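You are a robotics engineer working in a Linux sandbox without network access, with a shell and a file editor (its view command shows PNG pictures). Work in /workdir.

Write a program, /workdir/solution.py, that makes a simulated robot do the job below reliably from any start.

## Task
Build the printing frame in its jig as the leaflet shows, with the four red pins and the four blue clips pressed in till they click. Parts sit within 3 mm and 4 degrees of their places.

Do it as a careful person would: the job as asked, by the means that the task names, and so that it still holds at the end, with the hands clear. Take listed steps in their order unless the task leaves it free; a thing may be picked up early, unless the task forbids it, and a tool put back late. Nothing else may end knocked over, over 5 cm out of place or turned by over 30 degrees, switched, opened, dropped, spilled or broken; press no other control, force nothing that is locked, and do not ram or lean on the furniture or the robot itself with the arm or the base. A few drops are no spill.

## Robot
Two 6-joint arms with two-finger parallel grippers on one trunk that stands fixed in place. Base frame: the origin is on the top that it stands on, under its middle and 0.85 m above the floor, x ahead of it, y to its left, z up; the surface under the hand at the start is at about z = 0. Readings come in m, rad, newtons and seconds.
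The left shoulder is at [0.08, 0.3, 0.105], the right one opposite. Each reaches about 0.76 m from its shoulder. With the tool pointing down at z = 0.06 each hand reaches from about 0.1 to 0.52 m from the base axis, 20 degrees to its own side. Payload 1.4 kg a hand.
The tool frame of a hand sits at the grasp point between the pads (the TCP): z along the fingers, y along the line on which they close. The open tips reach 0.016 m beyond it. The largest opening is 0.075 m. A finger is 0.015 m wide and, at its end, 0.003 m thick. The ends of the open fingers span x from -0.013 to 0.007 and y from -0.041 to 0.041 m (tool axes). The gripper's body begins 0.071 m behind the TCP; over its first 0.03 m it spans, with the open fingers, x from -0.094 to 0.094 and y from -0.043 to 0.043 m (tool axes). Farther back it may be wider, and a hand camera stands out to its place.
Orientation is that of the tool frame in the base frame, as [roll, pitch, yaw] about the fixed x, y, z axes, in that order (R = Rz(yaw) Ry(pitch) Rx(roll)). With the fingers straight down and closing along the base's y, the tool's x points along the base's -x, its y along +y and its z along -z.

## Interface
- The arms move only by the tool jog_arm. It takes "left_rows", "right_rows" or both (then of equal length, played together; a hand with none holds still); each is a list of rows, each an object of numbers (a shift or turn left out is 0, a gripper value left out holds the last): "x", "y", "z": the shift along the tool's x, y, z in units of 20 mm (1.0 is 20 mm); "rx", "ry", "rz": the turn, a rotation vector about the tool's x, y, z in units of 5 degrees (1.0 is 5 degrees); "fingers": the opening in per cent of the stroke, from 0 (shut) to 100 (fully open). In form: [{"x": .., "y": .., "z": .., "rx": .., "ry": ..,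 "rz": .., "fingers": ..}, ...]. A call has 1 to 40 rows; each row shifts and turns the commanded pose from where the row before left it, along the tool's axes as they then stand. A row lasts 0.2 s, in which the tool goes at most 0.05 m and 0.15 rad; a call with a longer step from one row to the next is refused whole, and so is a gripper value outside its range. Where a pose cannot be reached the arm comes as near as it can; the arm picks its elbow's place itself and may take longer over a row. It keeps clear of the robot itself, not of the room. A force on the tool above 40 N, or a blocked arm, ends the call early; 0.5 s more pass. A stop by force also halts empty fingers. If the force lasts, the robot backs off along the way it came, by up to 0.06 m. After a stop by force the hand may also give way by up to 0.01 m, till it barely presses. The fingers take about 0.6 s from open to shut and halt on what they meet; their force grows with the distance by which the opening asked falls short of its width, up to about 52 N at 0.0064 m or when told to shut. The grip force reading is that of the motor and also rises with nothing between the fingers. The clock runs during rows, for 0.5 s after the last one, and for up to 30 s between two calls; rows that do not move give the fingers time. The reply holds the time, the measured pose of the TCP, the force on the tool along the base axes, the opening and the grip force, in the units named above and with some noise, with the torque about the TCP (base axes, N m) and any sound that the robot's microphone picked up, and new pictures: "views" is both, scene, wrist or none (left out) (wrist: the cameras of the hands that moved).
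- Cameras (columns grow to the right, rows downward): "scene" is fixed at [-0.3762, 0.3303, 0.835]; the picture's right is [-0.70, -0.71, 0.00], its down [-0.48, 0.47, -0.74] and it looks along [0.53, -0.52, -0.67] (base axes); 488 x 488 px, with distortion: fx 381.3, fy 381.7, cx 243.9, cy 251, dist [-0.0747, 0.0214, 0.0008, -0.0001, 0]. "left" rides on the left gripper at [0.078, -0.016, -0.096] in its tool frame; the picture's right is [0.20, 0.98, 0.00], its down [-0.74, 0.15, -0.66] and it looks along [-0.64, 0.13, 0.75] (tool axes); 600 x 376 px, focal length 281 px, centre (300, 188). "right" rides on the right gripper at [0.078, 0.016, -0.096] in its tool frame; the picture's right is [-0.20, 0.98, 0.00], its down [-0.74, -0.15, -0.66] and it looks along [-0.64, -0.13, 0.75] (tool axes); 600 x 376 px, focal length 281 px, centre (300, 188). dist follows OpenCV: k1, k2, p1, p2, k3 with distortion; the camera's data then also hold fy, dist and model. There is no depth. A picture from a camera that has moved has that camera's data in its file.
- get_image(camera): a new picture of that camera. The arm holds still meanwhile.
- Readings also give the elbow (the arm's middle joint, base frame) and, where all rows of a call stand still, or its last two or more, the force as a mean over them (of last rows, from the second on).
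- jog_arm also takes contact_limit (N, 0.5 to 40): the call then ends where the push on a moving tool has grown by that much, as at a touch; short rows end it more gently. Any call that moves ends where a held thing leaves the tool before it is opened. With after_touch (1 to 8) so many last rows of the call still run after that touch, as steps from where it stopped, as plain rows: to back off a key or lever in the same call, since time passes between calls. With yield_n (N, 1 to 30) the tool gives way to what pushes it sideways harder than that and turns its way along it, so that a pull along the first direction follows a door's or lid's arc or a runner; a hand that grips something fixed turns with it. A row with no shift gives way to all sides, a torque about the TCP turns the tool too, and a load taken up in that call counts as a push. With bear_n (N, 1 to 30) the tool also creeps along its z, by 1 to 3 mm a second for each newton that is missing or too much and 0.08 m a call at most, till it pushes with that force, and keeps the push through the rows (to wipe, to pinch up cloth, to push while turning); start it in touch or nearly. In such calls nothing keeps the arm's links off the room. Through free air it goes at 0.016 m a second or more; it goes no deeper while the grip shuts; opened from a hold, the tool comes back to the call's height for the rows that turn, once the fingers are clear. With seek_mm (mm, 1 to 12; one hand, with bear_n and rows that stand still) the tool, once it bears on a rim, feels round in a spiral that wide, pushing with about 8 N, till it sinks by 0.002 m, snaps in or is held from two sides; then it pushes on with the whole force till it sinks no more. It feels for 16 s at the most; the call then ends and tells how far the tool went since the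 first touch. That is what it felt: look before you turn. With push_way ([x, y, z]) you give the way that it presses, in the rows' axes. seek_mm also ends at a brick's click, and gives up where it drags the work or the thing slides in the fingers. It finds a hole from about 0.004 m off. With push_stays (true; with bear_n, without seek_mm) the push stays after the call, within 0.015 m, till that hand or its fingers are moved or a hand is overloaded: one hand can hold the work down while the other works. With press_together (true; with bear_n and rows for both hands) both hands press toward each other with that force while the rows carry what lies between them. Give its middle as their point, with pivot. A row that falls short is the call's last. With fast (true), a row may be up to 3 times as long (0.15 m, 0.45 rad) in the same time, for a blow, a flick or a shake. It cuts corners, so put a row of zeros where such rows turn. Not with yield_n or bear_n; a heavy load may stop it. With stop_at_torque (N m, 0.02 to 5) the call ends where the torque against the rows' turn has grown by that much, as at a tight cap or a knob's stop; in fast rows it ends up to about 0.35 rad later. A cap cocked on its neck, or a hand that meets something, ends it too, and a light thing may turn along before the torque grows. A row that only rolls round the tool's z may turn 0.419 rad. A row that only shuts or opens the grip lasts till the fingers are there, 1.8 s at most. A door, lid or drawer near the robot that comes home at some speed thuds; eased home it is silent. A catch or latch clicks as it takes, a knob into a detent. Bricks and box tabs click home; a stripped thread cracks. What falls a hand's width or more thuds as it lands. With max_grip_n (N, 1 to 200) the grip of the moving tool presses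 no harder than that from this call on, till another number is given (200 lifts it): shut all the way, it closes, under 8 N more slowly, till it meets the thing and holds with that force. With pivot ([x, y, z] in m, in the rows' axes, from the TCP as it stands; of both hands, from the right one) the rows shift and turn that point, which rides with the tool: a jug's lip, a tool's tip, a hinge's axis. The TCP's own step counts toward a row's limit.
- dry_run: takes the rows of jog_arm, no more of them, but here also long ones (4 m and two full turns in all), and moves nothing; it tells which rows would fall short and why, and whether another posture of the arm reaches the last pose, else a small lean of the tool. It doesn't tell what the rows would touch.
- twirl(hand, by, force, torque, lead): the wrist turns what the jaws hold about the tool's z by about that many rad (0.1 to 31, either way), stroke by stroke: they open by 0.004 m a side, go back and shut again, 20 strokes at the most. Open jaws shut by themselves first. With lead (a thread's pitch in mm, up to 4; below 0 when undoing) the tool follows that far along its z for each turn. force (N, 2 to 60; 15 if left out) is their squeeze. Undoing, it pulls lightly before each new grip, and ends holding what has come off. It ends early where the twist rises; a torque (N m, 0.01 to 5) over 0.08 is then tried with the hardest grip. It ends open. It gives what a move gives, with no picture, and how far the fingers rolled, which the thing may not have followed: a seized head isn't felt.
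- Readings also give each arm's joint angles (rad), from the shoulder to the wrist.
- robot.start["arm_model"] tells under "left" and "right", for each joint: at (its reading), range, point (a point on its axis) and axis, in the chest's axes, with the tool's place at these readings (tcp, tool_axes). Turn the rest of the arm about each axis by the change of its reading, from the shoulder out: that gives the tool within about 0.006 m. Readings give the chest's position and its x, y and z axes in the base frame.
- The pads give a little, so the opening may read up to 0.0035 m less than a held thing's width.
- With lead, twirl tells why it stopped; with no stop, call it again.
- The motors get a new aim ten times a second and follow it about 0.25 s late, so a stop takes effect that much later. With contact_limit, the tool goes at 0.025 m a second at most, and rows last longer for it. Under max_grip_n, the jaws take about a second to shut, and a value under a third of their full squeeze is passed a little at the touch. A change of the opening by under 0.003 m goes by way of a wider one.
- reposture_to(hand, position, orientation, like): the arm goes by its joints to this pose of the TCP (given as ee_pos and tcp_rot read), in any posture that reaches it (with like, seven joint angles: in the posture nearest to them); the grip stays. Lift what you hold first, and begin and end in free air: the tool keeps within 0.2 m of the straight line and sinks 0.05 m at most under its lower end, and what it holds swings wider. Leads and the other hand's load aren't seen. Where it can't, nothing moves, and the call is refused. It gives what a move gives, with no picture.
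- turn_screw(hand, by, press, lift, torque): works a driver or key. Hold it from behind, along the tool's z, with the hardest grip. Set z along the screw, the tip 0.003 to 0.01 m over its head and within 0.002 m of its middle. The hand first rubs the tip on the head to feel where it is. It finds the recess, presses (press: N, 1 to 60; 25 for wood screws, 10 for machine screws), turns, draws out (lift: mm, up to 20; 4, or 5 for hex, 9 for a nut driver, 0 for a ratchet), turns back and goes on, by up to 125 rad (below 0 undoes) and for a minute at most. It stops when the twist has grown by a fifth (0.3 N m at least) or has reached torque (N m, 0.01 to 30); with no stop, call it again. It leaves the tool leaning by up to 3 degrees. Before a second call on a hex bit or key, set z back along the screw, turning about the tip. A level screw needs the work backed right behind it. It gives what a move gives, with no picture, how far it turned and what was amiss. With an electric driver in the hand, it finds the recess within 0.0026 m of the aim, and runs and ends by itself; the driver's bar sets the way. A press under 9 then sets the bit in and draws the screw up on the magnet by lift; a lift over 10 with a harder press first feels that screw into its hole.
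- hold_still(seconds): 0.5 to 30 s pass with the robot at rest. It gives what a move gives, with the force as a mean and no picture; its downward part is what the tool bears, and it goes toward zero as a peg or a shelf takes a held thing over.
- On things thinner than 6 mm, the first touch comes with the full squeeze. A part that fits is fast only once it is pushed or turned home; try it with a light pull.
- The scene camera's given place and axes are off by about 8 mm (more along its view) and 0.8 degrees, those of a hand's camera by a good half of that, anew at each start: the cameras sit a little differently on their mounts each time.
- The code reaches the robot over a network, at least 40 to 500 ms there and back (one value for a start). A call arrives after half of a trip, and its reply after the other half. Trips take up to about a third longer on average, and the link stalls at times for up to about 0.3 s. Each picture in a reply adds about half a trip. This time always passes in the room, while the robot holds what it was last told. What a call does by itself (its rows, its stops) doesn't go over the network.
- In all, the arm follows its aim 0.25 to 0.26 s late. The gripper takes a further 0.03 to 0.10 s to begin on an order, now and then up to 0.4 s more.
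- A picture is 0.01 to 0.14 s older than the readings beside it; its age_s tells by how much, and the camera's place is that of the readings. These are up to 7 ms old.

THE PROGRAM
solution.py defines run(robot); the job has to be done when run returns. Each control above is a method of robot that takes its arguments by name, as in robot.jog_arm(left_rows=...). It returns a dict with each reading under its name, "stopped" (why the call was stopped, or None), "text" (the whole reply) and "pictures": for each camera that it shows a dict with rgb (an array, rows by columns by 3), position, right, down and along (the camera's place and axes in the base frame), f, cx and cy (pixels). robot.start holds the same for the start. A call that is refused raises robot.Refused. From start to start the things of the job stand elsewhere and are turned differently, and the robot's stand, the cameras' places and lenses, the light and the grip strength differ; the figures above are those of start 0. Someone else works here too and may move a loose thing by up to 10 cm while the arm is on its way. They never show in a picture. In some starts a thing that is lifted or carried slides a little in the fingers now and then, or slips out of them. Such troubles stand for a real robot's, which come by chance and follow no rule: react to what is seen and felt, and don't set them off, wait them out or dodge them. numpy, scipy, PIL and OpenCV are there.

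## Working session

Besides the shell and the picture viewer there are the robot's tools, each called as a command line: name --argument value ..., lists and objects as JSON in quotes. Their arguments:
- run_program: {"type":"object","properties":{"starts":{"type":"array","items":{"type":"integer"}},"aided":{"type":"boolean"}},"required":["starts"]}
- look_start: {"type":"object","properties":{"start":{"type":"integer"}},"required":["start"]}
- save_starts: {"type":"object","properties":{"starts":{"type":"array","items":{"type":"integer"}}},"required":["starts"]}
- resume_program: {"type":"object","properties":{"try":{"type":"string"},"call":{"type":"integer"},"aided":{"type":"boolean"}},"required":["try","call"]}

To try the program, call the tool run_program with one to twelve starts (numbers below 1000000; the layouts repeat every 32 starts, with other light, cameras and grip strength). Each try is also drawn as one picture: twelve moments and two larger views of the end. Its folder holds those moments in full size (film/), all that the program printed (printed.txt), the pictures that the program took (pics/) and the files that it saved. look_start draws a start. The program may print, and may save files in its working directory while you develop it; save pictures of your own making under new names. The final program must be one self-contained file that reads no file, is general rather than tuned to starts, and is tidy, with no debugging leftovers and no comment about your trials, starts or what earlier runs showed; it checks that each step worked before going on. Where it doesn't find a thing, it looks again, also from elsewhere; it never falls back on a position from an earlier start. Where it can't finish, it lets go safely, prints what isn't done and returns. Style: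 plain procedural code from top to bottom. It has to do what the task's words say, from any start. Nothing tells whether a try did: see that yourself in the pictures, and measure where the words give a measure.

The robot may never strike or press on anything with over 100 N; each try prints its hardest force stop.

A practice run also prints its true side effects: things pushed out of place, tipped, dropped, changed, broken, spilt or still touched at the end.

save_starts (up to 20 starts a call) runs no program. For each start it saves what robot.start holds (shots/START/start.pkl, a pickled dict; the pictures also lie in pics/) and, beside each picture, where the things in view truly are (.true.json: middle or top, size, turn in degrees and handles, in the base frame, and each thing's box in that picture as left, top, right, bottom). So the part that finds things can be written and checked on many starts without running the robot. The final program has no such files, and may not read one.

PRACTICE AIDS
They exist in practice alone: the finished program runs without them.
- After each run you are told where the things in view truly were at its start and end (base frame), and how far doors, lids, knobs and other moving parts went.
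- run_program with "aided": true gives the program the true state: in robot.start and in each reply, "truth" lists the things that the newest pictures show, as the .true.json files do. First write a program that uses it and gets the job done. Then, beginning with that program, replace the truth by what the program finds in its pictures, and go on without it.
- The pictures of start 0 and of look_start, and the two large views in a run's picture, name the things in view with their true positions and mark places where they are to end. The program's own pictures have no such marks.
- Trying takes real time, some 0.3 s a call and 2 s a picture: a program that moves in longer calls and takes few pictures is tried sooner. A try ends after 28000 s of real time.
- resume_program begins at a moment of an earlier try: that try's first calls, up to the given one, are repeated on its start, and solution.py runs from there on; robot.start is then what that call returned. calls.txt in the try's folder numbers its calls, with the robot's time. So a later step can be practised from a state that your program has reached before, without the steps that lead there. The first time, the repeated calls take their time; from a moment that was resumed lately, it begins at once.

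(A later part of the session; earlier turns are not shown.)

```bash
cd /workdir; cat src/32_search* src/35_looking* src/40_survey*
```

```text
# ---------------------------------------------------------------- searching by colour

CELL = 2.5 * MM


def likeness(view, colour):
    """How well each pixel has a colour, from 0 to 1."""
    if colour not in view.keyed:
        hue, leeway, palest, deepest, strength = colour
        hsv = cv2.cvtColor(cv2.GaussianBlur(view.rgb.astype(np.float32), (0, 0), 0.8), cv2.COLOR_RGB2HSV)
        off, saturation = np.abs((hsv[..., 0] - hue + 180) % 360 - 180), hsv[..., 1]
        view.keyed[colour] = np.clip(np.min([2 - 1.5 * off / leeway, 0.5 + (saturation - palest) / 0.1,
                                             0.5 + (deepest - saturation) / 0.1,
                                             saturation * hsv[..., 2] / strength], 0), 0, 1)
    return view.keyed[colour]


def unblocked(view):
    """1 where the picture is not taken up by the hand."""
    if "unblocked" not in view.keyed:
        height, width = view.rgb.shape[:2]
        pixels = np.stack(np.meshgrid(np.arange(2, width, 5), np.arange(2, height, 5)), -1)
        rays = np.c_[(pixels.reshape(-1, 2) - view.centre) / view.focal, np.ones(pixels.size // 2)]
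        blocked = hidden(view.camera[:3, 3], placed(view.camera, rays), view.tool, view.hand, 1.5 * MM)
        view.keyed["unblocked"] = cv2.resize(np.float32(~blocked).reshape(pixels.shape[:2]), (width, height))
    return view.keyed["unblocked"]


def unexplained(view, parts):
    """0 where the picture shows one of these parts, else 1."""
    mask = np.ones(view.rgb.shape[:2], np.float32)
    for body in (placed(part.pose, body) for part in parts for body in part.shape.bodies):
        pixels, depth = project(view, body)
        if depth.min() > 0.03:
            cv2.fillConvexPoly(mask, cv2.convexHull(np.int32(pixels)), 0)
    return cv2.erode(mask, np.ones((5, 5)))


def from_above(views, colour, level, area, known=()):
    """A map of the area at this height: toward 1 where the views show the colour other than on known parts,
    -1 where they do not, 0 if unseen."""
    xs, ys = (np.arange(low, high, CELL) for low, high in area.T)
    points = np.stack(np.meshgrid(xs, ys, [level], indexing="ij"), -1)[:, :, 0]
    total, weights = np.zeros(points.shape[:2]), np.full(points.shape[:2], 0.02)
    for view in views:
        pixels, depth = project(view, points)
        steepness = (view.camera[2, 3] - level) / length(points - view.camera[:3, 3])
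        weight = sample(unblocked(view), pixels) * in_picture(view, pixels, 1) * (depth > 0.03) * steepness ** 4
        total += weight * (2 * sample(likeness(view, colour) * unexplained(view, known), pixels) - 1)
        weights += weight
    return np.float32(total / weights)


def patches_like(ground, area, size, fringe, count):
    """The places (score, x, y, yaw) where the map best shows a rectangle of this size with a bare fringe."""
    half = int((length(size) / 2 + fringe) / CELL) + 1
    offsets = np.stack(np.meshgrid(*[np.arange(-half, half + 1) * CELL] * 2, indexing="ij"), -1)
    yaws = np.linspace(0, np.pi, int(np.clip(3 * (size[0] - size[1]) / CELL / 2, 1, 48)), endpoint=False)
    scores = []
    for yaw in yaws:
        outside = (np.abs(offsets @ flat_pose(0, 0, 0, yaw)[:2, :2]) - np.array(size) / 2).max(-1)
        inner, outer = outside < 0, (outside > CELL) & (outside < CELL + fringe)
        kernel = np.float32(inner / inner.sum() - outer / outer.sum()) / 2
        scores.append(cv2.filter2D(ground, -1, kernel, borderType=cv2.BORDER_CONSTANT))
    best, turn = np.max(scores, 0), np.argmax(scores, 0)
    found = []
    for _ in range(count):
        row, column = np.unravel_index(best.argmax(), best.shape)
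        found.append((best[row, column], *(area[0] + CELL * np.array([row, column])), yaws[turn[row, column]]))
        along = 0.4 * (size[0] - size[1]) / CELL * np.array([np.sin(found[-1][3]), np.cos(found[-1][3])])
        ends = [tuple(np.rint((column, row) + side * along).astype(int).tolist()) for side in (1, -1)]
        cv2.line(best, *ends, -1, int(1.3 * size[1] / CELL))
    return found


def best_views(views, part, count):
    """The views of one arm that show most of a part, and largest."""
    points = placed(part.pose, 0.8 * part.shape.corners + 0.2 * part.shape.corners.mean(0))
    worth = []
    for view in views:
        pixels, depth = project(view, points)
        shown = sample(unblocked(view), pixels[None])[0] * in_picture(view, pixels, 3) * (depth > 0.03)
        steepness = view.camera[2, 3] / length(points - view.camera[:3, 3])
        worth.append((shown * steepness / length(points - view.camera[:3, 3])).mean())
    ranked = [views[k] for k in np.argsort(worth)[::-1] if worth[k] > max(0.3, 0.35 * max(worth))]
    return [view for view in ranked if view.side == ranked[0].side][:count]


def ways_to_lie(kind, x, y, yaw, ground):
    """Poses in which a part may lie round this point of the map, the likely ones first."""
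    turns = {"long bar": [(0, 0), (0, np.pi)], "short bar": [(0, 0), (0, np.pi)],
             "clip": [(0, 0), (25 * DEG, 0), (-25 * DEG, 0)],
             "pin": [(0, 0), (np.pi, 0)] + [(roll * DEG, k * np.pi / 4) for roll in (85, 50) for k in range(8)]}.get(kind, [(0, 0)])
    shape, poses = SHAPES[kind], []
    for roll, spin in turns:
        frame = flat_pose(0, 0, 0, yaw + spin) @ pose(turn=(roll, 0, 0))
        frame[:2, 3] = np.array([x, y]) - placed(frame, (0, 0, 27 * MM) if kind == "pin" else shape.middle)[:2]
        poses.append(raised(frame, ground - lowest(frame, shape.corners)))
    return poses


def overlap(one, other):
    """Whether two parts would take up the same room."""
    points = placed(inverse(other.pose) @ one.pose, 0.7 * one.shape.corners + 0.3 * one.shape.middle)
    points = np.vstack([points, (points + points[::-1]) / 2, (points + points.mean(0)) / 2])
    return any((points @ walls[:, :3].T + walls[:, 3]).max(1).min() < -2 * MM for walls in other.shape.solids)


def is_good(seen, quality=0.6, hits=15):
    return seen.quality > quality and seen.hits > hits


def tidied(kind, frame):
    """A roll that is too small to be measured is taken as none. A pin's x is taken level, as it is round."""
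    if kind != "pin":
        roll, top = np.arcsin(frame[2, 1]), np.array([0, 0, SHAPES[kind].middle[2] * 1.6])
        return frame @ pose(top, (-roll, 0, 0)) @ pose(-top) if abs(roll) < 4 * DEG and kind != "mesh" else frame
    axis, head = frame[:3, 2], placed(frame, (0, 0, 27 * MM))
    lean = pose(turn=(tilt_of(frame), 0, 0)) if tilt_of(frame) > 4 * DEG else np.eye(4)
    return pose(head, (0, 0, np.arctan2(axis[0], -axis[1]) * (tilt_of(frame) > 4 * DEG))) @ lean @ pose((0, 0, -27 * MM))


def best_fit(kind, views, guesses, doubt, reach, others, enough=0.85):
    """The best fit from several guesses. The two likeliest are fitted anew, a bar also shifted along itself or turned."""
    fits, changes = [], [(0, 0)]
    if "bar" in kind:
        changes += [(9, 0), (-9, 0), (0, 6), (0, -6), (20, 0), (-20, 0), (33, 0), (-33, 0)]
    for _ in range(2):
        for guess in guesses:
            fits.append(fit(SHAPES[kind], views, guess, doubt, reach, others))
            if fits[-1].quality > enough:
                return fits[-1]
        likely = [seen.pose for seen in sorted(fits, key=lambda seen: -seen.hits)[:2] if seen.hits > 6]
        guesses = [frame @ flat_pose(shift * MM, 0, 0, turn * DEG) for shift, turn in changes for frame in likely]
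    return max(fits, key=lambda seen: seen.quality)


def locate(kind, views, guesses, others):
    """The best fit to all the views, begun from each of the first few alone."""
    fits, doubt = [], KINDS[kind].doubt
    for view in views[:3]:
        fits.append(fit(SHAPES[kind], views, best_fit(kind, [view], guesses, doubt, 9, others).pose, doubt, 9, others))
        if fits[-1].quality > 0.8:
            break
    return max(fits, key=lambda seen: seen.quality, default=None)


def find_parts(job, views, kind, grounds):
    """New parts of a kind that the views show lying at about these heights, the surest first."""
    facts, others, spots, found = KINDS[kind], [job.jig, *job.parts], [], []
    support = widened(np.maximum(relief(others), BOARD), 4)
    same_colour = [part for part in job.parts if KINDS[part.kind].colour == facts.colour]
    for ground, level in itertools.product(grounds, facts.levels):
        colours = from_above(views, facts.colour, ground + level, WORK_AREA, same_colour)
        spots += [(*spot, ground) for spot in patches_like(colours, WORK_AREA, facts.patch, 6 * MM, 2 * facts.count + 4)]
    for score, x, y, yaw, ground in sorted(spots, reverse=True):
        alike = stock(job, kind) + [part for quality, part in found if quality > 0.8]
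        if score < 0.2 or job.arms[0].walls[cells(np.array([x, y]))] > 0.04 or any(
                length(middle(part)[:2] - (x, y)) < 15 * MM for part in alike):
            continue
        guesses = ways_to_lie(kind, x, y, yaw, ground)
        if clash(support, guesses[0], SHAPES[kind].skin) > -10 * MM:
            seen = locate(kind, best_views(views, new_part(kind, guesses[0]), 4), guesses, others)
            if seen and is_good(seen) and clash(support, seen.pose, SHAPES[kind].skin) > -7 * MM:
                found.append((seen.quality, new_part(kind, tidied(kind, seen.pose))))
    kept = []
    for _, part in sorted(found, key=lambda f: -f[0]):
        if not any(overlap(part, other) for other in kept + others):
            kept.append(part)
    return kept


def board_heights(views):
    """A map of the ground, which is raised where the green boards lie."""
    green = cv2.morphologyEx(np.uint8(from_above(views, GREEN, BOARD, WORK_AREA) > 0.2), cv2.MORPH_OPEN, np.ones((3, 3)))
    green = cv2.morphologyEx(green, cv2.MORPH_CLOSE, np.ones((19, 19)))
    return cv2.resize(np.float32(green * BOARD), MAP_X.shape[::-1], interpolation=cv2.INTER_NEAREST)
# ---------------------------------------------------------------- looking

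def camera_on(arm, errors):
    return nudged(arm.mount, errors[MOUNT])


def aim_view(arm, view):
    """Gives a view the poses that follow from the arm's calibration as it now stands."""
    view.tool = true_tool(arm, arm.errors, view.readings, view.way)
    view.camera = view.tool @ camera_on(arm, arm.errors)
    return view


def look(arm):
    """The picture that came with the last move, or else a new one."""
    if arm.picture is None:
        send(arm, [], picture=True)
    picture, arm.picture = arm.picture, None
    hand = [walls_of(points) for points in finger_parts(arm.gap) + [box_corners(HAND_BODY[0])]]
    view = aim_view(arm, SimpleNamespace(
        rgb=picture["rgb"], focal=picture["f"], centre=np.array([picture["cx"], picture["cy"]]) - 0.5, keyed={},
        side=arm.side, readings=arm.readings, way=arm.way, hand=hand))
    grey = np.median(view.rgb[cv2.erode(1 - unblocked(view), np.ones((41, 41))) > 0.9] + 3.0, axis=0)
    view.rgb = np.float32(view.rgb * np.clip(grey.mean() / grey, 0.85, 1.15))
    return view


def viewpoints(arm, target, distances, above_centre=0.3):
    """Reachable tool poses that show the target above the fingers, their angles and the sight's slant."""
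    slants = [(0, 0)] + [(slant * DEG, side) for slant in (15, 30, 45, 58) for side in np.arange(12) * np.pi / 6]
    grid = np.array([(*s, spin, d) for s in slants for spin in np.arange(18) * np.pi / 9 for d in distances])
    slant, side, spin, distance = grid.T
    sight = Rotation.from_euler("ZYZ", np.c_[side, np.pi - slant, spin])
    cameras = np.tile(np.eye(4), (len(grid), 1, 1))
    cameras[:, :3, :3] = (sight * Rotation.from_rotvec((-above_centre, 0, 0))).as_matrix()
    cameras[:, :3, 3] = target - sight.apply((0, 0, 1)) * distance[:, None]
    tools = cameras @ inverse(camera_on(arm, arm.errors))
    angles = angles_for(arm, tools)
    good = (joint_room(arm, angles) > 0.06) & (np.abs(angles[:, 4] - np.pi / 2) < 0.8) & (tools[:, 2, 2] < -0.4)
    good[good] = clash(np.maximum(widened(arm.walls, 25), CLEAR_HEIGHT), tools[good], bulk(arm)) < 0
    good &= ~crowds(arm, tools)
    return tools[good], angles[good], slant[good]


def sight_worth(cameras, points):
    """How well each camera pose shows each point past the shut fingers: 1 from straight above and near."""
    rays = points - cameras[..., None, :3, 3]
    across, down, depth = np.moveaxis(rays @ cameras[..., :3, :3], -1, 0)
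    across, down = np.abs(across) / np.maximum(depth, 0.01), down / np.maximum(depth, 0.01)
    shown = (across < 1) & (np.abs(down) < 0.6) & (across > 0.62 * down + 0.17)
    return shown * (rays[..., 2] / length(rays)) ** 2 * np.minimum(1, 0.3 / length(rays)) ** 2


def look_at(arm, target, distance, avoid=()):
    """Looks at a point from as steeply above as the arm can, and from elsewhere than the views to avoid."""
    tools, angles, slant = viewpoints(arm, target, distance * np.array([0.75, 1, 1.2, 1.5, 2]))
    if not len(tools):
        raise Stuck(f"the {arm.name} arm has no place to look from")
    eyes = (tools @ camera_on(arm, arm.errors))[:, :3, 3]
    cost = slant + 2 * np.abs(np.log(length(eyes - target) / distance)) + 0.1 * length(angles - angles_of(arm))
    for view in avoid:
        cost += 1.5 * np.exp(-(length(eyes - view.camera[:3, 3]) / (0.4 * distance)) ** 2)
    travel(arm, tools[cost.argmin()], opening=0 if arm.load is None else None, picture=True)
    return look(arm)


# ---------------------------------------------------------------- calibration on the jig

def camera_slopes(arm, view):
    """How the view's camera moves, in its own axes, for one spread of each error."""
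    def camera(errors):
        return true_tool(arm, errors, view.readings, view.way) @ camera_on(arm, errors)
    here = camera(arm.errors)
    return np.array([between(here, camera(arm.errors + step)) for step in np.diag(ERROR_SPREAD) * 0.01]).T / 0.01


def carried_over(frame):
    """Turns a small step in the axes of a pose's parent into the same step in the pose's axes."""
    back = frame[:3, :3].T
    return np.block([[back, back @ np.cross(frame[:3, 3], np.eye(3))], [np.zeros((3, 3)), back]])


def adjust(arm, sightings, jig, jig_doubt):
    """Fits the arm's errors, and the jig's place on the table, to all the arm's sightings of the jig."""
    noise = np.diag(np.array([0.3, 0.3, 0.3, 1.2, 1.2, 1.2]) ** 2) * 1e-6
    for _ in range(3):
        information = np.eye(33)
        pull = np.r_[(USUAL_ERRORS - arm.errors) / ERROR_SPREAD, 0, 0, 0]
        for view, seen, certainty in sightings:
            expected = inverse(aim_view(arm, view).camera) @ jig.pose
            carry = carried_over(expected)
            slope = np.c_[-carry @ camera_slopes(arm, view), np.eye(6)[:, [0, 1, 5]] * jig_doubt]
            weight = np.linalg.inv(np.linalg.inv(certainty / 4 + np.eye(6)) + carry @ noise @ carry.T)
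            misfit = between(expected, seen)
            if len(sightings) > 3:
                weight /= 1 + misfit @ weight @ misfit / 40
            information += slope.T @ weight @ slope
            pull += slope.T @ weight @ misfit
        step = np.linalg.solve(information, pull)
        arm.errors = arm.errors + step[:30] * ERROR_SPREAD
        jig.pose = nudged(jig.pose, np.eye(6)[:, [0, 1, 5]] @ (step[30:] * jig_doubt))


def plate_guesses(views, count):
    area = np.array([(0.02, -0.65), (0.62, 0.35)])
    found = patches_like(from_above(views, BROWN, PLATE * MM, area), area, (0.29, 0.23), 12 * MM, count)
    return [flat_pose(x, y, 0, yaw) for score, x, y, yaw in found if score > 0.2]


def sight_jig(view, guess):
    """The jig's pose in a view of an arm that may still be far off, or None."""
    doubt, best = np.array([0.015, 0.015, 0.015, 0.06, 0.06, 0.08]), None
    starts = [guess] + [nudged(g, (0, 0, 0, 0, 0, np.pi * (g[:3, 0] @ guess[:3, 0] < 0))) for g in plate_guesses([view], 1)]
    for start, reach in itertools.product(starts, (0, 12, 30)):
        rough = fit(SHAPES["plate"], [view], start, doubt, reach).pose if reach else start
        seen = fit(SHAPES["jig"], [view], rough, doubt, 8)
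        if best is None or seen.hits > best.hits:
            best = seen
        if best.quality > 0.8:
            break
    return best if best.quality > 0.6 and best.hits > 90 else None


def find_jig(job, arm):
    views = []
    for x, y in 2 * [(0.3, -0.17), (0.3, -0.3), (0.3, -0.05)]:
        views.append(look_at(arm, np.array([x, y, 0]), 0.33, views))
        for guess in plate_guesses(views, 2):
            seen = sight_jig(views[-1], guess)
            if seen:
                job.jig = job.work = new_part("jig", flat_pose(*seen.pose[:2, 3], 0, yaw_of(seen.pose)))
                return
    raise Stuck("the jig was not found")


def calibrate(job, arm, jig_doubt):
    """Looks at the jig from postures that differ as much as can be, and fits the arm's errors to what it sees."""
    sightings, postures = [], [angles_of(arm)]
    stops = np.array([body.mean(0) for body in SHAPES["jig"].bodies[:-1]])
    for _ in range(16):
        tools, angles, slant = viewpoints(arm, job.jig.pose[:3, 3], (0.24, 0.28, 0.32, 0.37), 0.25)
        shown = (sight_worth(tools @ camera_on(arm, arm.errors), placed(job.jig.pose, stops)) > 0).sum(1)
        fresh = np.min([length((angles - posture) * (1, 1, 1, 2, 2, 0.7)) for posture in postures], 0)
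        best = np.argmax(fresh - 0.4 * np.clip(9 - shown, 0, None) - 3 * np.clip(slant - 46 * DEG, 0, None))
        postures.append(angles[best])
        travel(arm, tools[best], opening=0, picture=True)
        view = look(arm)
        seen = sight_jig(view, job.jig.pose)
        if seen:
            sightings.append((view, inverse(view.camera) @ seen.pose, seen.information))
            adjust(arm, sightings, job.jig, jig_doubt)
        if len(sightings) == 8:
            return [aim_view(arm, view) for view, _, _ in sightings]
    raise Stuck(f"the {arm.name} arm could not be calibrated on the jig")
# ---------------------------------------------------------------- finding the parts

SPOTS = np.array([(x, y, 0.02) for x in np.arange(0.04, 0.7, 0.03) for y in np.arange(-0.82, 0.4, 0.03)
                  if 0.1 < np.hypot(x - FOOT[0], abs(y) - FOOT[1]) < 0.66])
GROUNDS = np.array([4, 18, 38]) * MM
NEARNESS = np.exp(-(length(SPOTS[:, None] - SPOTS) / 0.06) ** 2) / 12


def stock(job, kind):
    return [part for part in job.parts if part.kind == kind]


def loose(job, kind):
    return [part for part in stock(job, kind) if not part.seat]


def lacking(job, kind):
    return KINDS[kind].count - len(stock(job, kind))


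def nearer_arm(job, point):
    return job.arms[int(point[1] > 0)]


def look_down_on(job, point, distance, avoid=()):
    arm = nearer_arm(job, point)
    make_way(job, arm)
    return look_at(arm, point, distance, avoid)


def look_over(job, wants, arm=None):
    """Takes the picture that shows most of the spots that are still wanted, and lowers their wants."""
    focus = (NEARNESS @ wants).argmax()
    arm = arm or nearer_arm(job, SPOTS[focus])
    foot = np.array([FOOT[0], FOOT[1] * arm.side, 0])
    target = foot + (SPOTS[focus] - foot) * max(1, 0.22 / length(SPOTS[focus] - foot))
    tools, angles, _ = viewpoints(arm, target, (0.22, 0.28, 0.34, 0.42))
    worth = sight_worth(tools @ camera_on(arm, arm.errors), SPOTS)
    best = np.argmax(worth @ wants * (1 - 0.04 * length(angles - angles_of(arm))))
    wants *= 1 - np.maximum(0.8 * worth[best], 3 * NEARNESS[focus])
    make_way(job, arm)
    travel(arm, tools[best], opening=0, picture=True)
    return look(arm)


def open_spots(job):
    return 1.0 * (job.arms[0].walls[cells(SPOTS)] < 0)


def survey(job):
    """Calibrates each arm, has it look over its side of the table, and notes the parts and the boards."""
    right, left = job.arms
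    park(left)
    find_jig(job, right)
    right.walls = left.walls = walls_round(job.jig.pose[:2, 3])
    views = []
    for arm in job.arms:
        make_way(job, arm)
        views += calibrate(job, arm, np.array([0.05, 0.05, 0.2]) * (arm is right))
        wants = open_spots(job) * ((SPOTS[:, 1] > 0) == (arm is left))
        wants *= np.prod([1 - 0.6 * sight_worth(view.camera, SPOTS) for view in views], 0)
        while (NEARNESS @ wants).max() > 0.2:
            views.append(look_over(job, wants, arm))
    job.ground = board_heights(views)
    for kind in KINDS:
        job.parts += find_parts(job, views, kind, GROUNDS[:1])[:lacking(job, kind)]
    search(job, KINDS)


def search(job, kinds):
    """Looks for the missing parts of these kinds: first where one was last known, then all over the table.
    What one picture seems to show is taken only if another from elsewhere bears it out."""
    wants = open_spots(job)
    if job.last_loss is not None:
        wants *= 1 + 8 * np.exp(-(length(SPOTS[:, :2] - job.last_loss) / 0.14) ** 2)
    while any(lacking(job, kind) for kind in kinds) and (NEARNESS @ wants).max() > 0.08:
        view = look_over(job, wants)
        for kind in (kind for kind in kinds if lacking(job, kind)):
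            for hint in find_parts(job, [view], kind, GROUNDS)[:lacking(job, kind)]:
                pair = [view, look_down_on(job, middle(hint), 0.14 + hint.shape.size, [view])]
                job.parts += [part for part in find_parts(job, pair, kind, GROUNDS)
                              if length(middle(part) - middle(hint)) < 0.05][:min(1, lacking(job, kind))]
    job.last_loss = None
```

```bash
cd /workdir; cat src/50_plans*
```

```text
# ---------------------------------------------------------------- choosing grasps and goals

HOVER, LET_GO_GAP, EMPTY_GAP, DETOUR = 45 * MM, 8 * MM, 4 * MM, 6.0


def pinch(point, spin, tilt, depth):
    """The tool's pose in a part's frame when the pads close on a point with the tips that far beyond it."""
    pad_middle = np.array([2.35 - depth / 3, 0, TIP / MM - depth]) * MM
    return flat_pose(*np.multiply(point, MM), spin * DEG) @ pose(turn=(0, np.pi + tilt * DEG, 0)) @ pose(-pad_middle)


def grasp_table(pinches, depths, tilts, skews=(0,)):
    """All grasps that follow from (point, spin, width, cost), less deep or less open at a further cost.

    A skewed grasp comes down across the part, which the closing fingers then turn into the pose that is held.
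    """
    rows = []
    for (point, spin, width, cost), tilt, skew, depth, extra in itertools.product(pinches, tilts, skews, depths, (16, 8)):
        opening = (width + 14 * abs(np.sin(skew * DEG))) / np.cos(skew * DEG) + extra
        if opening < STROKE / MM + 2:
            rows.append((pinch(point, spin + skew, tilt, depth), pinch(point, spin, tilt, depth), width * MM,
                         min(opening * MM, STROKE), cost + abs(skew) / 15 + 0.8 * (depth < max(depths)) + 0.6 * (extra < 16)))
    return SimpleNamespace(**dict(zip(("pose", "held", "width", "opening", "cost"), map(np.array, zip(*rows)))))


def either_way(*angles):
    return sorted({sign * angle for angle in angles for sign in (1, -1)}, key=abs)


def bar_pinches(places, best):
    return [((x * side, 0, 12), spin, 30, abs(x - best) / 20) for x in places for spin, side in ((0, -1), (180, 1))]


def clip_pinches(places):
    return ([((x, 0, 5), spin, 22, abs(x) / 18) for x in places for spin in (0, 180)]
            + [((0, 0, 5), spin, 60, 1.5) for spin in (90, 270)])


# For each kind: the usual grasps, and those for a part that none of these can take.
TILTS, STEEP_TILTS = either_way(0, 10, 20, 28, 35), either_way(0, 15, 28, 35, 41, 49, 57)
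MESH_PINCHES = [((x, 0, 10), spin, 12, 0) for x in (97, -97) for spin in (90, -90)]
PIN_PINCHES = [((0, 0, 27.5), spin, 18, 0) for spin in range(0, 360, 30)]
GRASPS = {
    "long bar": [grasp_table(bar_pinches(either_way(0, 22, 45), 0), (6, 2), TILTS),
                 grasp_table(bar_pinches(either_way(0, 30, 60), 0), (6, 2), STEEP_TILTS, either_way(0, 12, 25))],
    "short bar": [grasp_table(bar_pinches((44, 20, 0, -25), 44), (6, 2), TILTS),
                  grasp_table(bar_pinches(either_way(0, 30, 60), 0), (6, 2), STEEP_TILTS, either_way(0, 12, 25))],
    "mesh": [grasp_table(MESH_PINCHES, (4, 2), TILTS), grasp_table(MESH_PINCHES, (4, 2), STEEP_TILTS, either_way(0, 12))],
    "clip": [grasp_table(clip_pinches([0]), (3, 1), TILTS),
             grasp_table(clip_pinches(either_way(0, 18)), (3, 1), STEEP_TILTS, either_way(0, 10, 22, 34, 45, 55))],
    "pin": [grasp_table(PIN_PINCHES, (4.5, 2.5), TILTS + either_way(*range(40, 155, 5))),
            grasp_table(PIN_PINCHES[3::6], (4.5, 2.5), either_way(*range(0, 181, 10)), either_way(10, 20, 30))]}
SAME_TURNED = {"long bar": 1, "short bar": 1, "mesh": 2, "clip": 2, "pin": 18}


def way_in(steps, leeway, depth, catch=0):
    """The steps (x, y, z, pitch) from its goal through which a part goes in, how far off and how high
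    it may then be, and how far above its seat it rests until it is pressed."""
    return SimpleNamespace(steps=[pose(np.multiply(step[:3], MM), (0, step[3] * DEG, 0)) for step in steps],
                           leeway=leeway * MM, depth=depth * MM, catch=catch * MM)


# A short bar dips one end between the long bars, slides up to that one, and then lowers the other end.
WAYS_IN = {"long bar": way_in([(0, 0, 13, 0), (0, 0, -3, 0)], 2.8, 5),
           "short bar": way_in([(3, -2, 17, -3.5), (3, -2, 9, -3.5), (-2.5, -2, 9, -3.5), (-2.5, -2, 3, 0),
                                (0, 0, 2, 0), (0, 0, -1.5, 0)], 2.5, 5),
           "pin": way_in([(0, 0, 17.5, 0), (0, 0, -3, 0)], 4, 6, catch=8.5),
           "mesh": way_in([(0, 0, 7.5, 0), (0, 0, -2, 0)], 2.2, 2.2),
           "clip": way_in([(0, 0, 11, 0), (0, 0, -2, 0)], 2.2, 4.5, catch=2)}


def backed_off(tools, distance):
    """Tool poses moved as nearly straight up as the plane of the pads allows."""
    result, way = tools.copy(), (0, 0, 1) - tools[..., :3, 1] * tools[..., 2:3, 1]
    result[..., :3, 3] += distance * way / (length(way)[..., None] + 1e-9)
    return result


def room_round(job, part):
    """Maps of what the hand must not touch when it handles this part, and of what it had better keep off."""
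    solid = np.maximum(relief([job.jig] + [other for other in job.parts if other is not part]), job.arms[0].walls)
    ground = np.maximum(solid, job.ground)
    return SimpleNamespace(hard=widened(solid, 1), soft=widened(ground, 3) + 1.5 * MM, ground=ground)


def pose_costs(arm, tools, gaps, room, leeway=0.0):
    """How awkward each tool pose is: endless where the arm cannot get there or the hand would hit something."""
    shape, gaps = tools.shape[:-2], np.broadcast_to(gaps, tools.shape[:-2]).ravel()
    tools = tools.reshape(-1, 4, 4)
    angles = angles_for(arm, tools)
    margin = np.minimum(joint_room(arm, angles), joint_room(arm, angles_for(arm, backed_off(tools, HOVER))) + 0.03)
    tilt = np.arccos(np.clip(-tools[:, 2, 2], -1, 1))
    slant = np.arccos(tools[:, 2, :3] @ arm.mount[:3, 3] / length(arm.mount[:3, 3]))
    costs, possible = np.full(len(tools), np.inf), np.flatnonzero((margin > 0.05) & (tilt < 62 * DEG) & ~crowds(arm, tools))
    for some in np.array_split(possible, len(possible) // 1000 + 1):
        skin = hand_skin(gaps[some])
        free = clash(room.hard, tools[some], skin) < leeway
        some, skin = some[free], skin[free]
        costs[some] = (0.3 * np.clip(clash(room.soft, tools[some], skin) / MM, 0, 10) + 0.06 / margin[some]
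                       + 3 * tilt[some] ** 2 + 5 * np.clip(slant[some] - 0.7, 0, None) ** 2 + 0.1 * angles[some, 5] ** 2)
    return costs.reshape(shape)


def plan_costs(arm, grasps, starts, goals, room):
    """For each start pose and each grasp: the cost of picking the part up so and taking it to the best goal."""
    costs = pose_costs(arm, starts[:, None] @ grasps.pose, grasps.opening, room) + grasps.cost
    usable = np.isfinite(costs).any(0)
    ends = np.array([goal.pose for goal in goals])[:, None] @ grasps.held[usable]
    placing = pose_costs(arm, ends, grasps.width[usable] + LET_GO_GAP, room)
    costs[:, usable] += np.min([row * (1.5 if goal.seat else 0.5) + goal.cost for row, goal in zip(placing, goals)], 0)
    return costs


def seat_goals(seat):
    """The poses in which a part may be let go in a seat."""
    turns = np.arange(SAME_TURNED[seat.kind]) * 2 * np.pi / SAME_TURNED[seat.kind]
    offsets = [seat.offset @ flat_pose(0, 0, WAYS_IN[seat.kind].catch, turn) for turn in turns]
    return [SimpleNamespace(pose=seat.base.pose @ offset, seat=seat, offset=offset, cost=0.0) for offset in offsets]


def resting_places(job, part, room, count=12):
    """Poses in which the part could lie free and flat near the jig: where it is now, and elsewhere well spread."""
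    low, high = -widened(-room.ground, 24), widened(room.ground, 24)
    taken = widened(relief([other for other in job.parts if other is not part]), 24) > 0
    near = (MAP_X > 0.1) & (MAP_X < job.jig.pose[0, 3] + 0.2) & (np.abs(MAP_Y - job.jig.pose[1, 3]) < 0.42)
    flat = ((high - low < MM) & (high < (PLATE + 1) * MM) & near & ~taken)[::15, ::15]
    places = np.column_stack([values[::15, ::15][flat] for values in (MAP_X, MAP_Y, high)])
    lying = pose(turn=(np.pi / 2 * (part.kind == "pin"), 0, 0)) @ pose(-part.shape.middle)
    lying = raised(lying, -lowest(lying, part.shape.corners))
    frames = np.array([pose(place) for place in places]).reshape(-1, 1, 4, 4) @ [
        flat_pose(0, 0, 0, turn * DEG) @ lying for turn in range(0, 360, 15)]
    free = clash(widened(room.ground, 5), frames, part.shape.skin[::3]) < 0.5 * MM
    chosen, worth = [], free.mean(1) * (1 - length(places - middle(part)))
    for _ in range(min(count, len(places))):
        chosen.append(worth.argmax())
        worth = np.minimum(worth, 6 * length(places - places[chosen[-1]]))
    return frames[chosen][free[chosen]]


def station_goals(job, part, seat, room):
    """Places to put a part down on the way, from which another grasp or the other arm gets it into its seat.
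    A pin that stands on its head is let go leaning, so that it falls on its side."""
    rests = resting_places(job, part, room)
    if not len(rests):
        return []
    onward = np.min([plan_costs(arm, GRASPS[part.kind][0], rests, seat_goals(seat), room).min(1) for arm in job.arms], 0)
    if part.kind == "pin" and part.pose[2, 2] < -0.5:
        rests = raised(rests @ pose(turn=(18 * DEG, 0, 0)), 9 * MM)
    return [SimpleNamespace(pose=rest, seat=None, cost=DETOUR + min(cost, 30)) for rest, cost in zip(rests, onward)]


def best_grasp(arms, part, grasps, goals, room):
    """The cost, arm and grasp that are best for taking a part to one of the goals. Failures shuffle the choice."""
    costs = np.array([plan_costs(arm, grasps, part.pose[None], goals, room)[0] for arm in arms])
    costs += min(part.failures, 3) * np.random.default_rng(part.failures).random(len(grasps.cost))
    which, number = np.unravel_index(costs.argmin(), costs.shape)
    return costs.min(), arms[which], SimpleNamespace(**{key: values[number] for key, values in vars(grasps).items()})


def choose_part(job, parts, seats):
    """The loose part that suits the first seat best, given that the others are needed for the other seats."""
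    if not parts:
        raise Stuck(f"no loose {seats[0].kind} was found")
    rooms = [room_round(job, part) for part in parts]
    costs = np.array([[best_grasp(job.arms, part, GRASPS[part.kind][0], seat_goals(seat), room)[0]
                       for part, room in zip(parts, rooms)] for seat in seats[:len(parts)]])
    costs = np.minimum(costs, 25)
    costs[0] += [4 * part.failures - 50 * near_seat(part, seats[0]) for part in parts]
    return parts[linear_sum_assignment(costs)[1][0]]


def plan(job, part, seat, arms):
    """The arm, grasp and goals for taking a part into a seat, by way of a station if that is better."""
    room, goals = room_round(job, part), seat_goals(seat)
    usual, unusual = GRASPS[part.kind]
    cost, arm, grasp = best_grasp(arms, part, usual, goals, room)
    if cost > DETOUR + 3:
        goals += station_goals(job, part, seat, room)
        cost, arm, grasp = best_grasp(arms, part, usual, goals, room)
    if cost > 3 * DETOUR:
        cost, arm, grasp = min((cost, arm, grasp), best_grasp(arms, part, unusual, goals, room), key=lambda best: best[0])
    if not np.isfinite(cost):
        raise Stuck(f"no way to grasp the {part.kind} was found")
    return SimpleNamespace(arm=arm, grasp=grasp, goals=goals, room=room, cost=cost)


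def best_goal(job, arm, seat, course):
    """The best goal for the part as it really sits in the fingers."""
    def costs(goals):
        tools = np.array([goal.pose for goal in goals]) @ inverse(arm.grip)
        placing = pose_costs(arm, tools, arm.gap + LET_GO_GAP, course.room, 2.5 * MM)
        placing += 0.02 * length(np.nan_to_num(angles_for(arm, tools) - angles_of(arm)))
        return [cost * (1.5 if goal.seat else 0.5) + goal.cost for cost, goal in zip(placing, goals)]
    goals = course.goals
    if min(costs(goals)) > course.cost + DETOUR:
        goals = seat_goals(seat) + station_goals(job, arm.load, seat, course.room)
    if not np.isfinite(min(costs(goals))):
        raise Stuck(f"the {arm.load.kind} cannot be set down as it is held")
    return goals[np.argmin(costs(goals))]


# ---------------------------------------------------------------- the seats

def new_seat(kind, base, offset):
    """A place for a part: a pose in the frame of the jig or of the bar that takes it."""
    return SimpleNamespace(kind=kind, base=base, offset=offset)


def seat_pose(seat):
    return seat.base.pose @ seat.offset


def near_seat(part, seat):
    return length(middle(part) - placed(seat_pose(seat), part.shape.middle)) < 25 * MM


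def pinned_frame(job):
    """The frame as one body, where its bars were last seen. Its parts take their poses from it."""
    in_jig, bars = inverse(job.jig.pose), [stock(job, kind) for kind in ("short bar", "long bar")]
    x, y = (np.mean([(in_jig @ bar.pose)[k, 3] for bar in bars[k]]) for k in (0, 1))
    yaw = np.mean([np.arctan(np.tan(yaw_of(in_jig @ bar.pose))) for bar in bars[1]])
    frame = new_part("frame", job.jig.pose @ flat_pose(x, y, 0, yaw))
    for part in (part for kind in IN_FRAME for part in stock(job, kind)):
        part.pose = min((frame.pose @ place for place in PLACES[part.kind]), key=lambda p: length((p - part.pose)[:3, 3]))
    return frame


def seats_for(job, kind):
    """The seats for a kind of part as the frame now stands, in the order in which they are filled."""
    if kind == "long bar":
        seats = [new_seat(kind, job.jig, place) for place in PLACES[kind]]
    elif kind == "short bar":
        holes = np.vstack([placed(inverse(job.jig.pose) @ bar.pose, [(x * MM, 0, 0) for x in (-115, 115)])
                           for bar in stock(job, "long bar")])
        seats = []
        for side in (1, -1):
            first, last = sorted(holes[holes[:, 0] * side > 0], key=lambda hole: hole[1] * side)
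            frame = flat_pose(*(first + last)[:2] / 2, PLATE * MM, np.arctan2(*(last - first)[1::-1]))
            seats.append(new_seat(kind, job.jig, frame))
    elif kind == "pin":
        seats = [new_seat(kind, bar, pose((x * MM, 0, 2 * MM))) for bar in stock(job, "short bar") for x in (-85, 85)]
    else:
        job.work = pinned_frame(job)
        seats = [new_seat(kind, job.work, place) for place in PLACES[kind]]
    return sorted(seats, key=lambda seat: seat_pose(seat)[1, 3] - 0.3 * seat_pose(seat)[0, 3])
```

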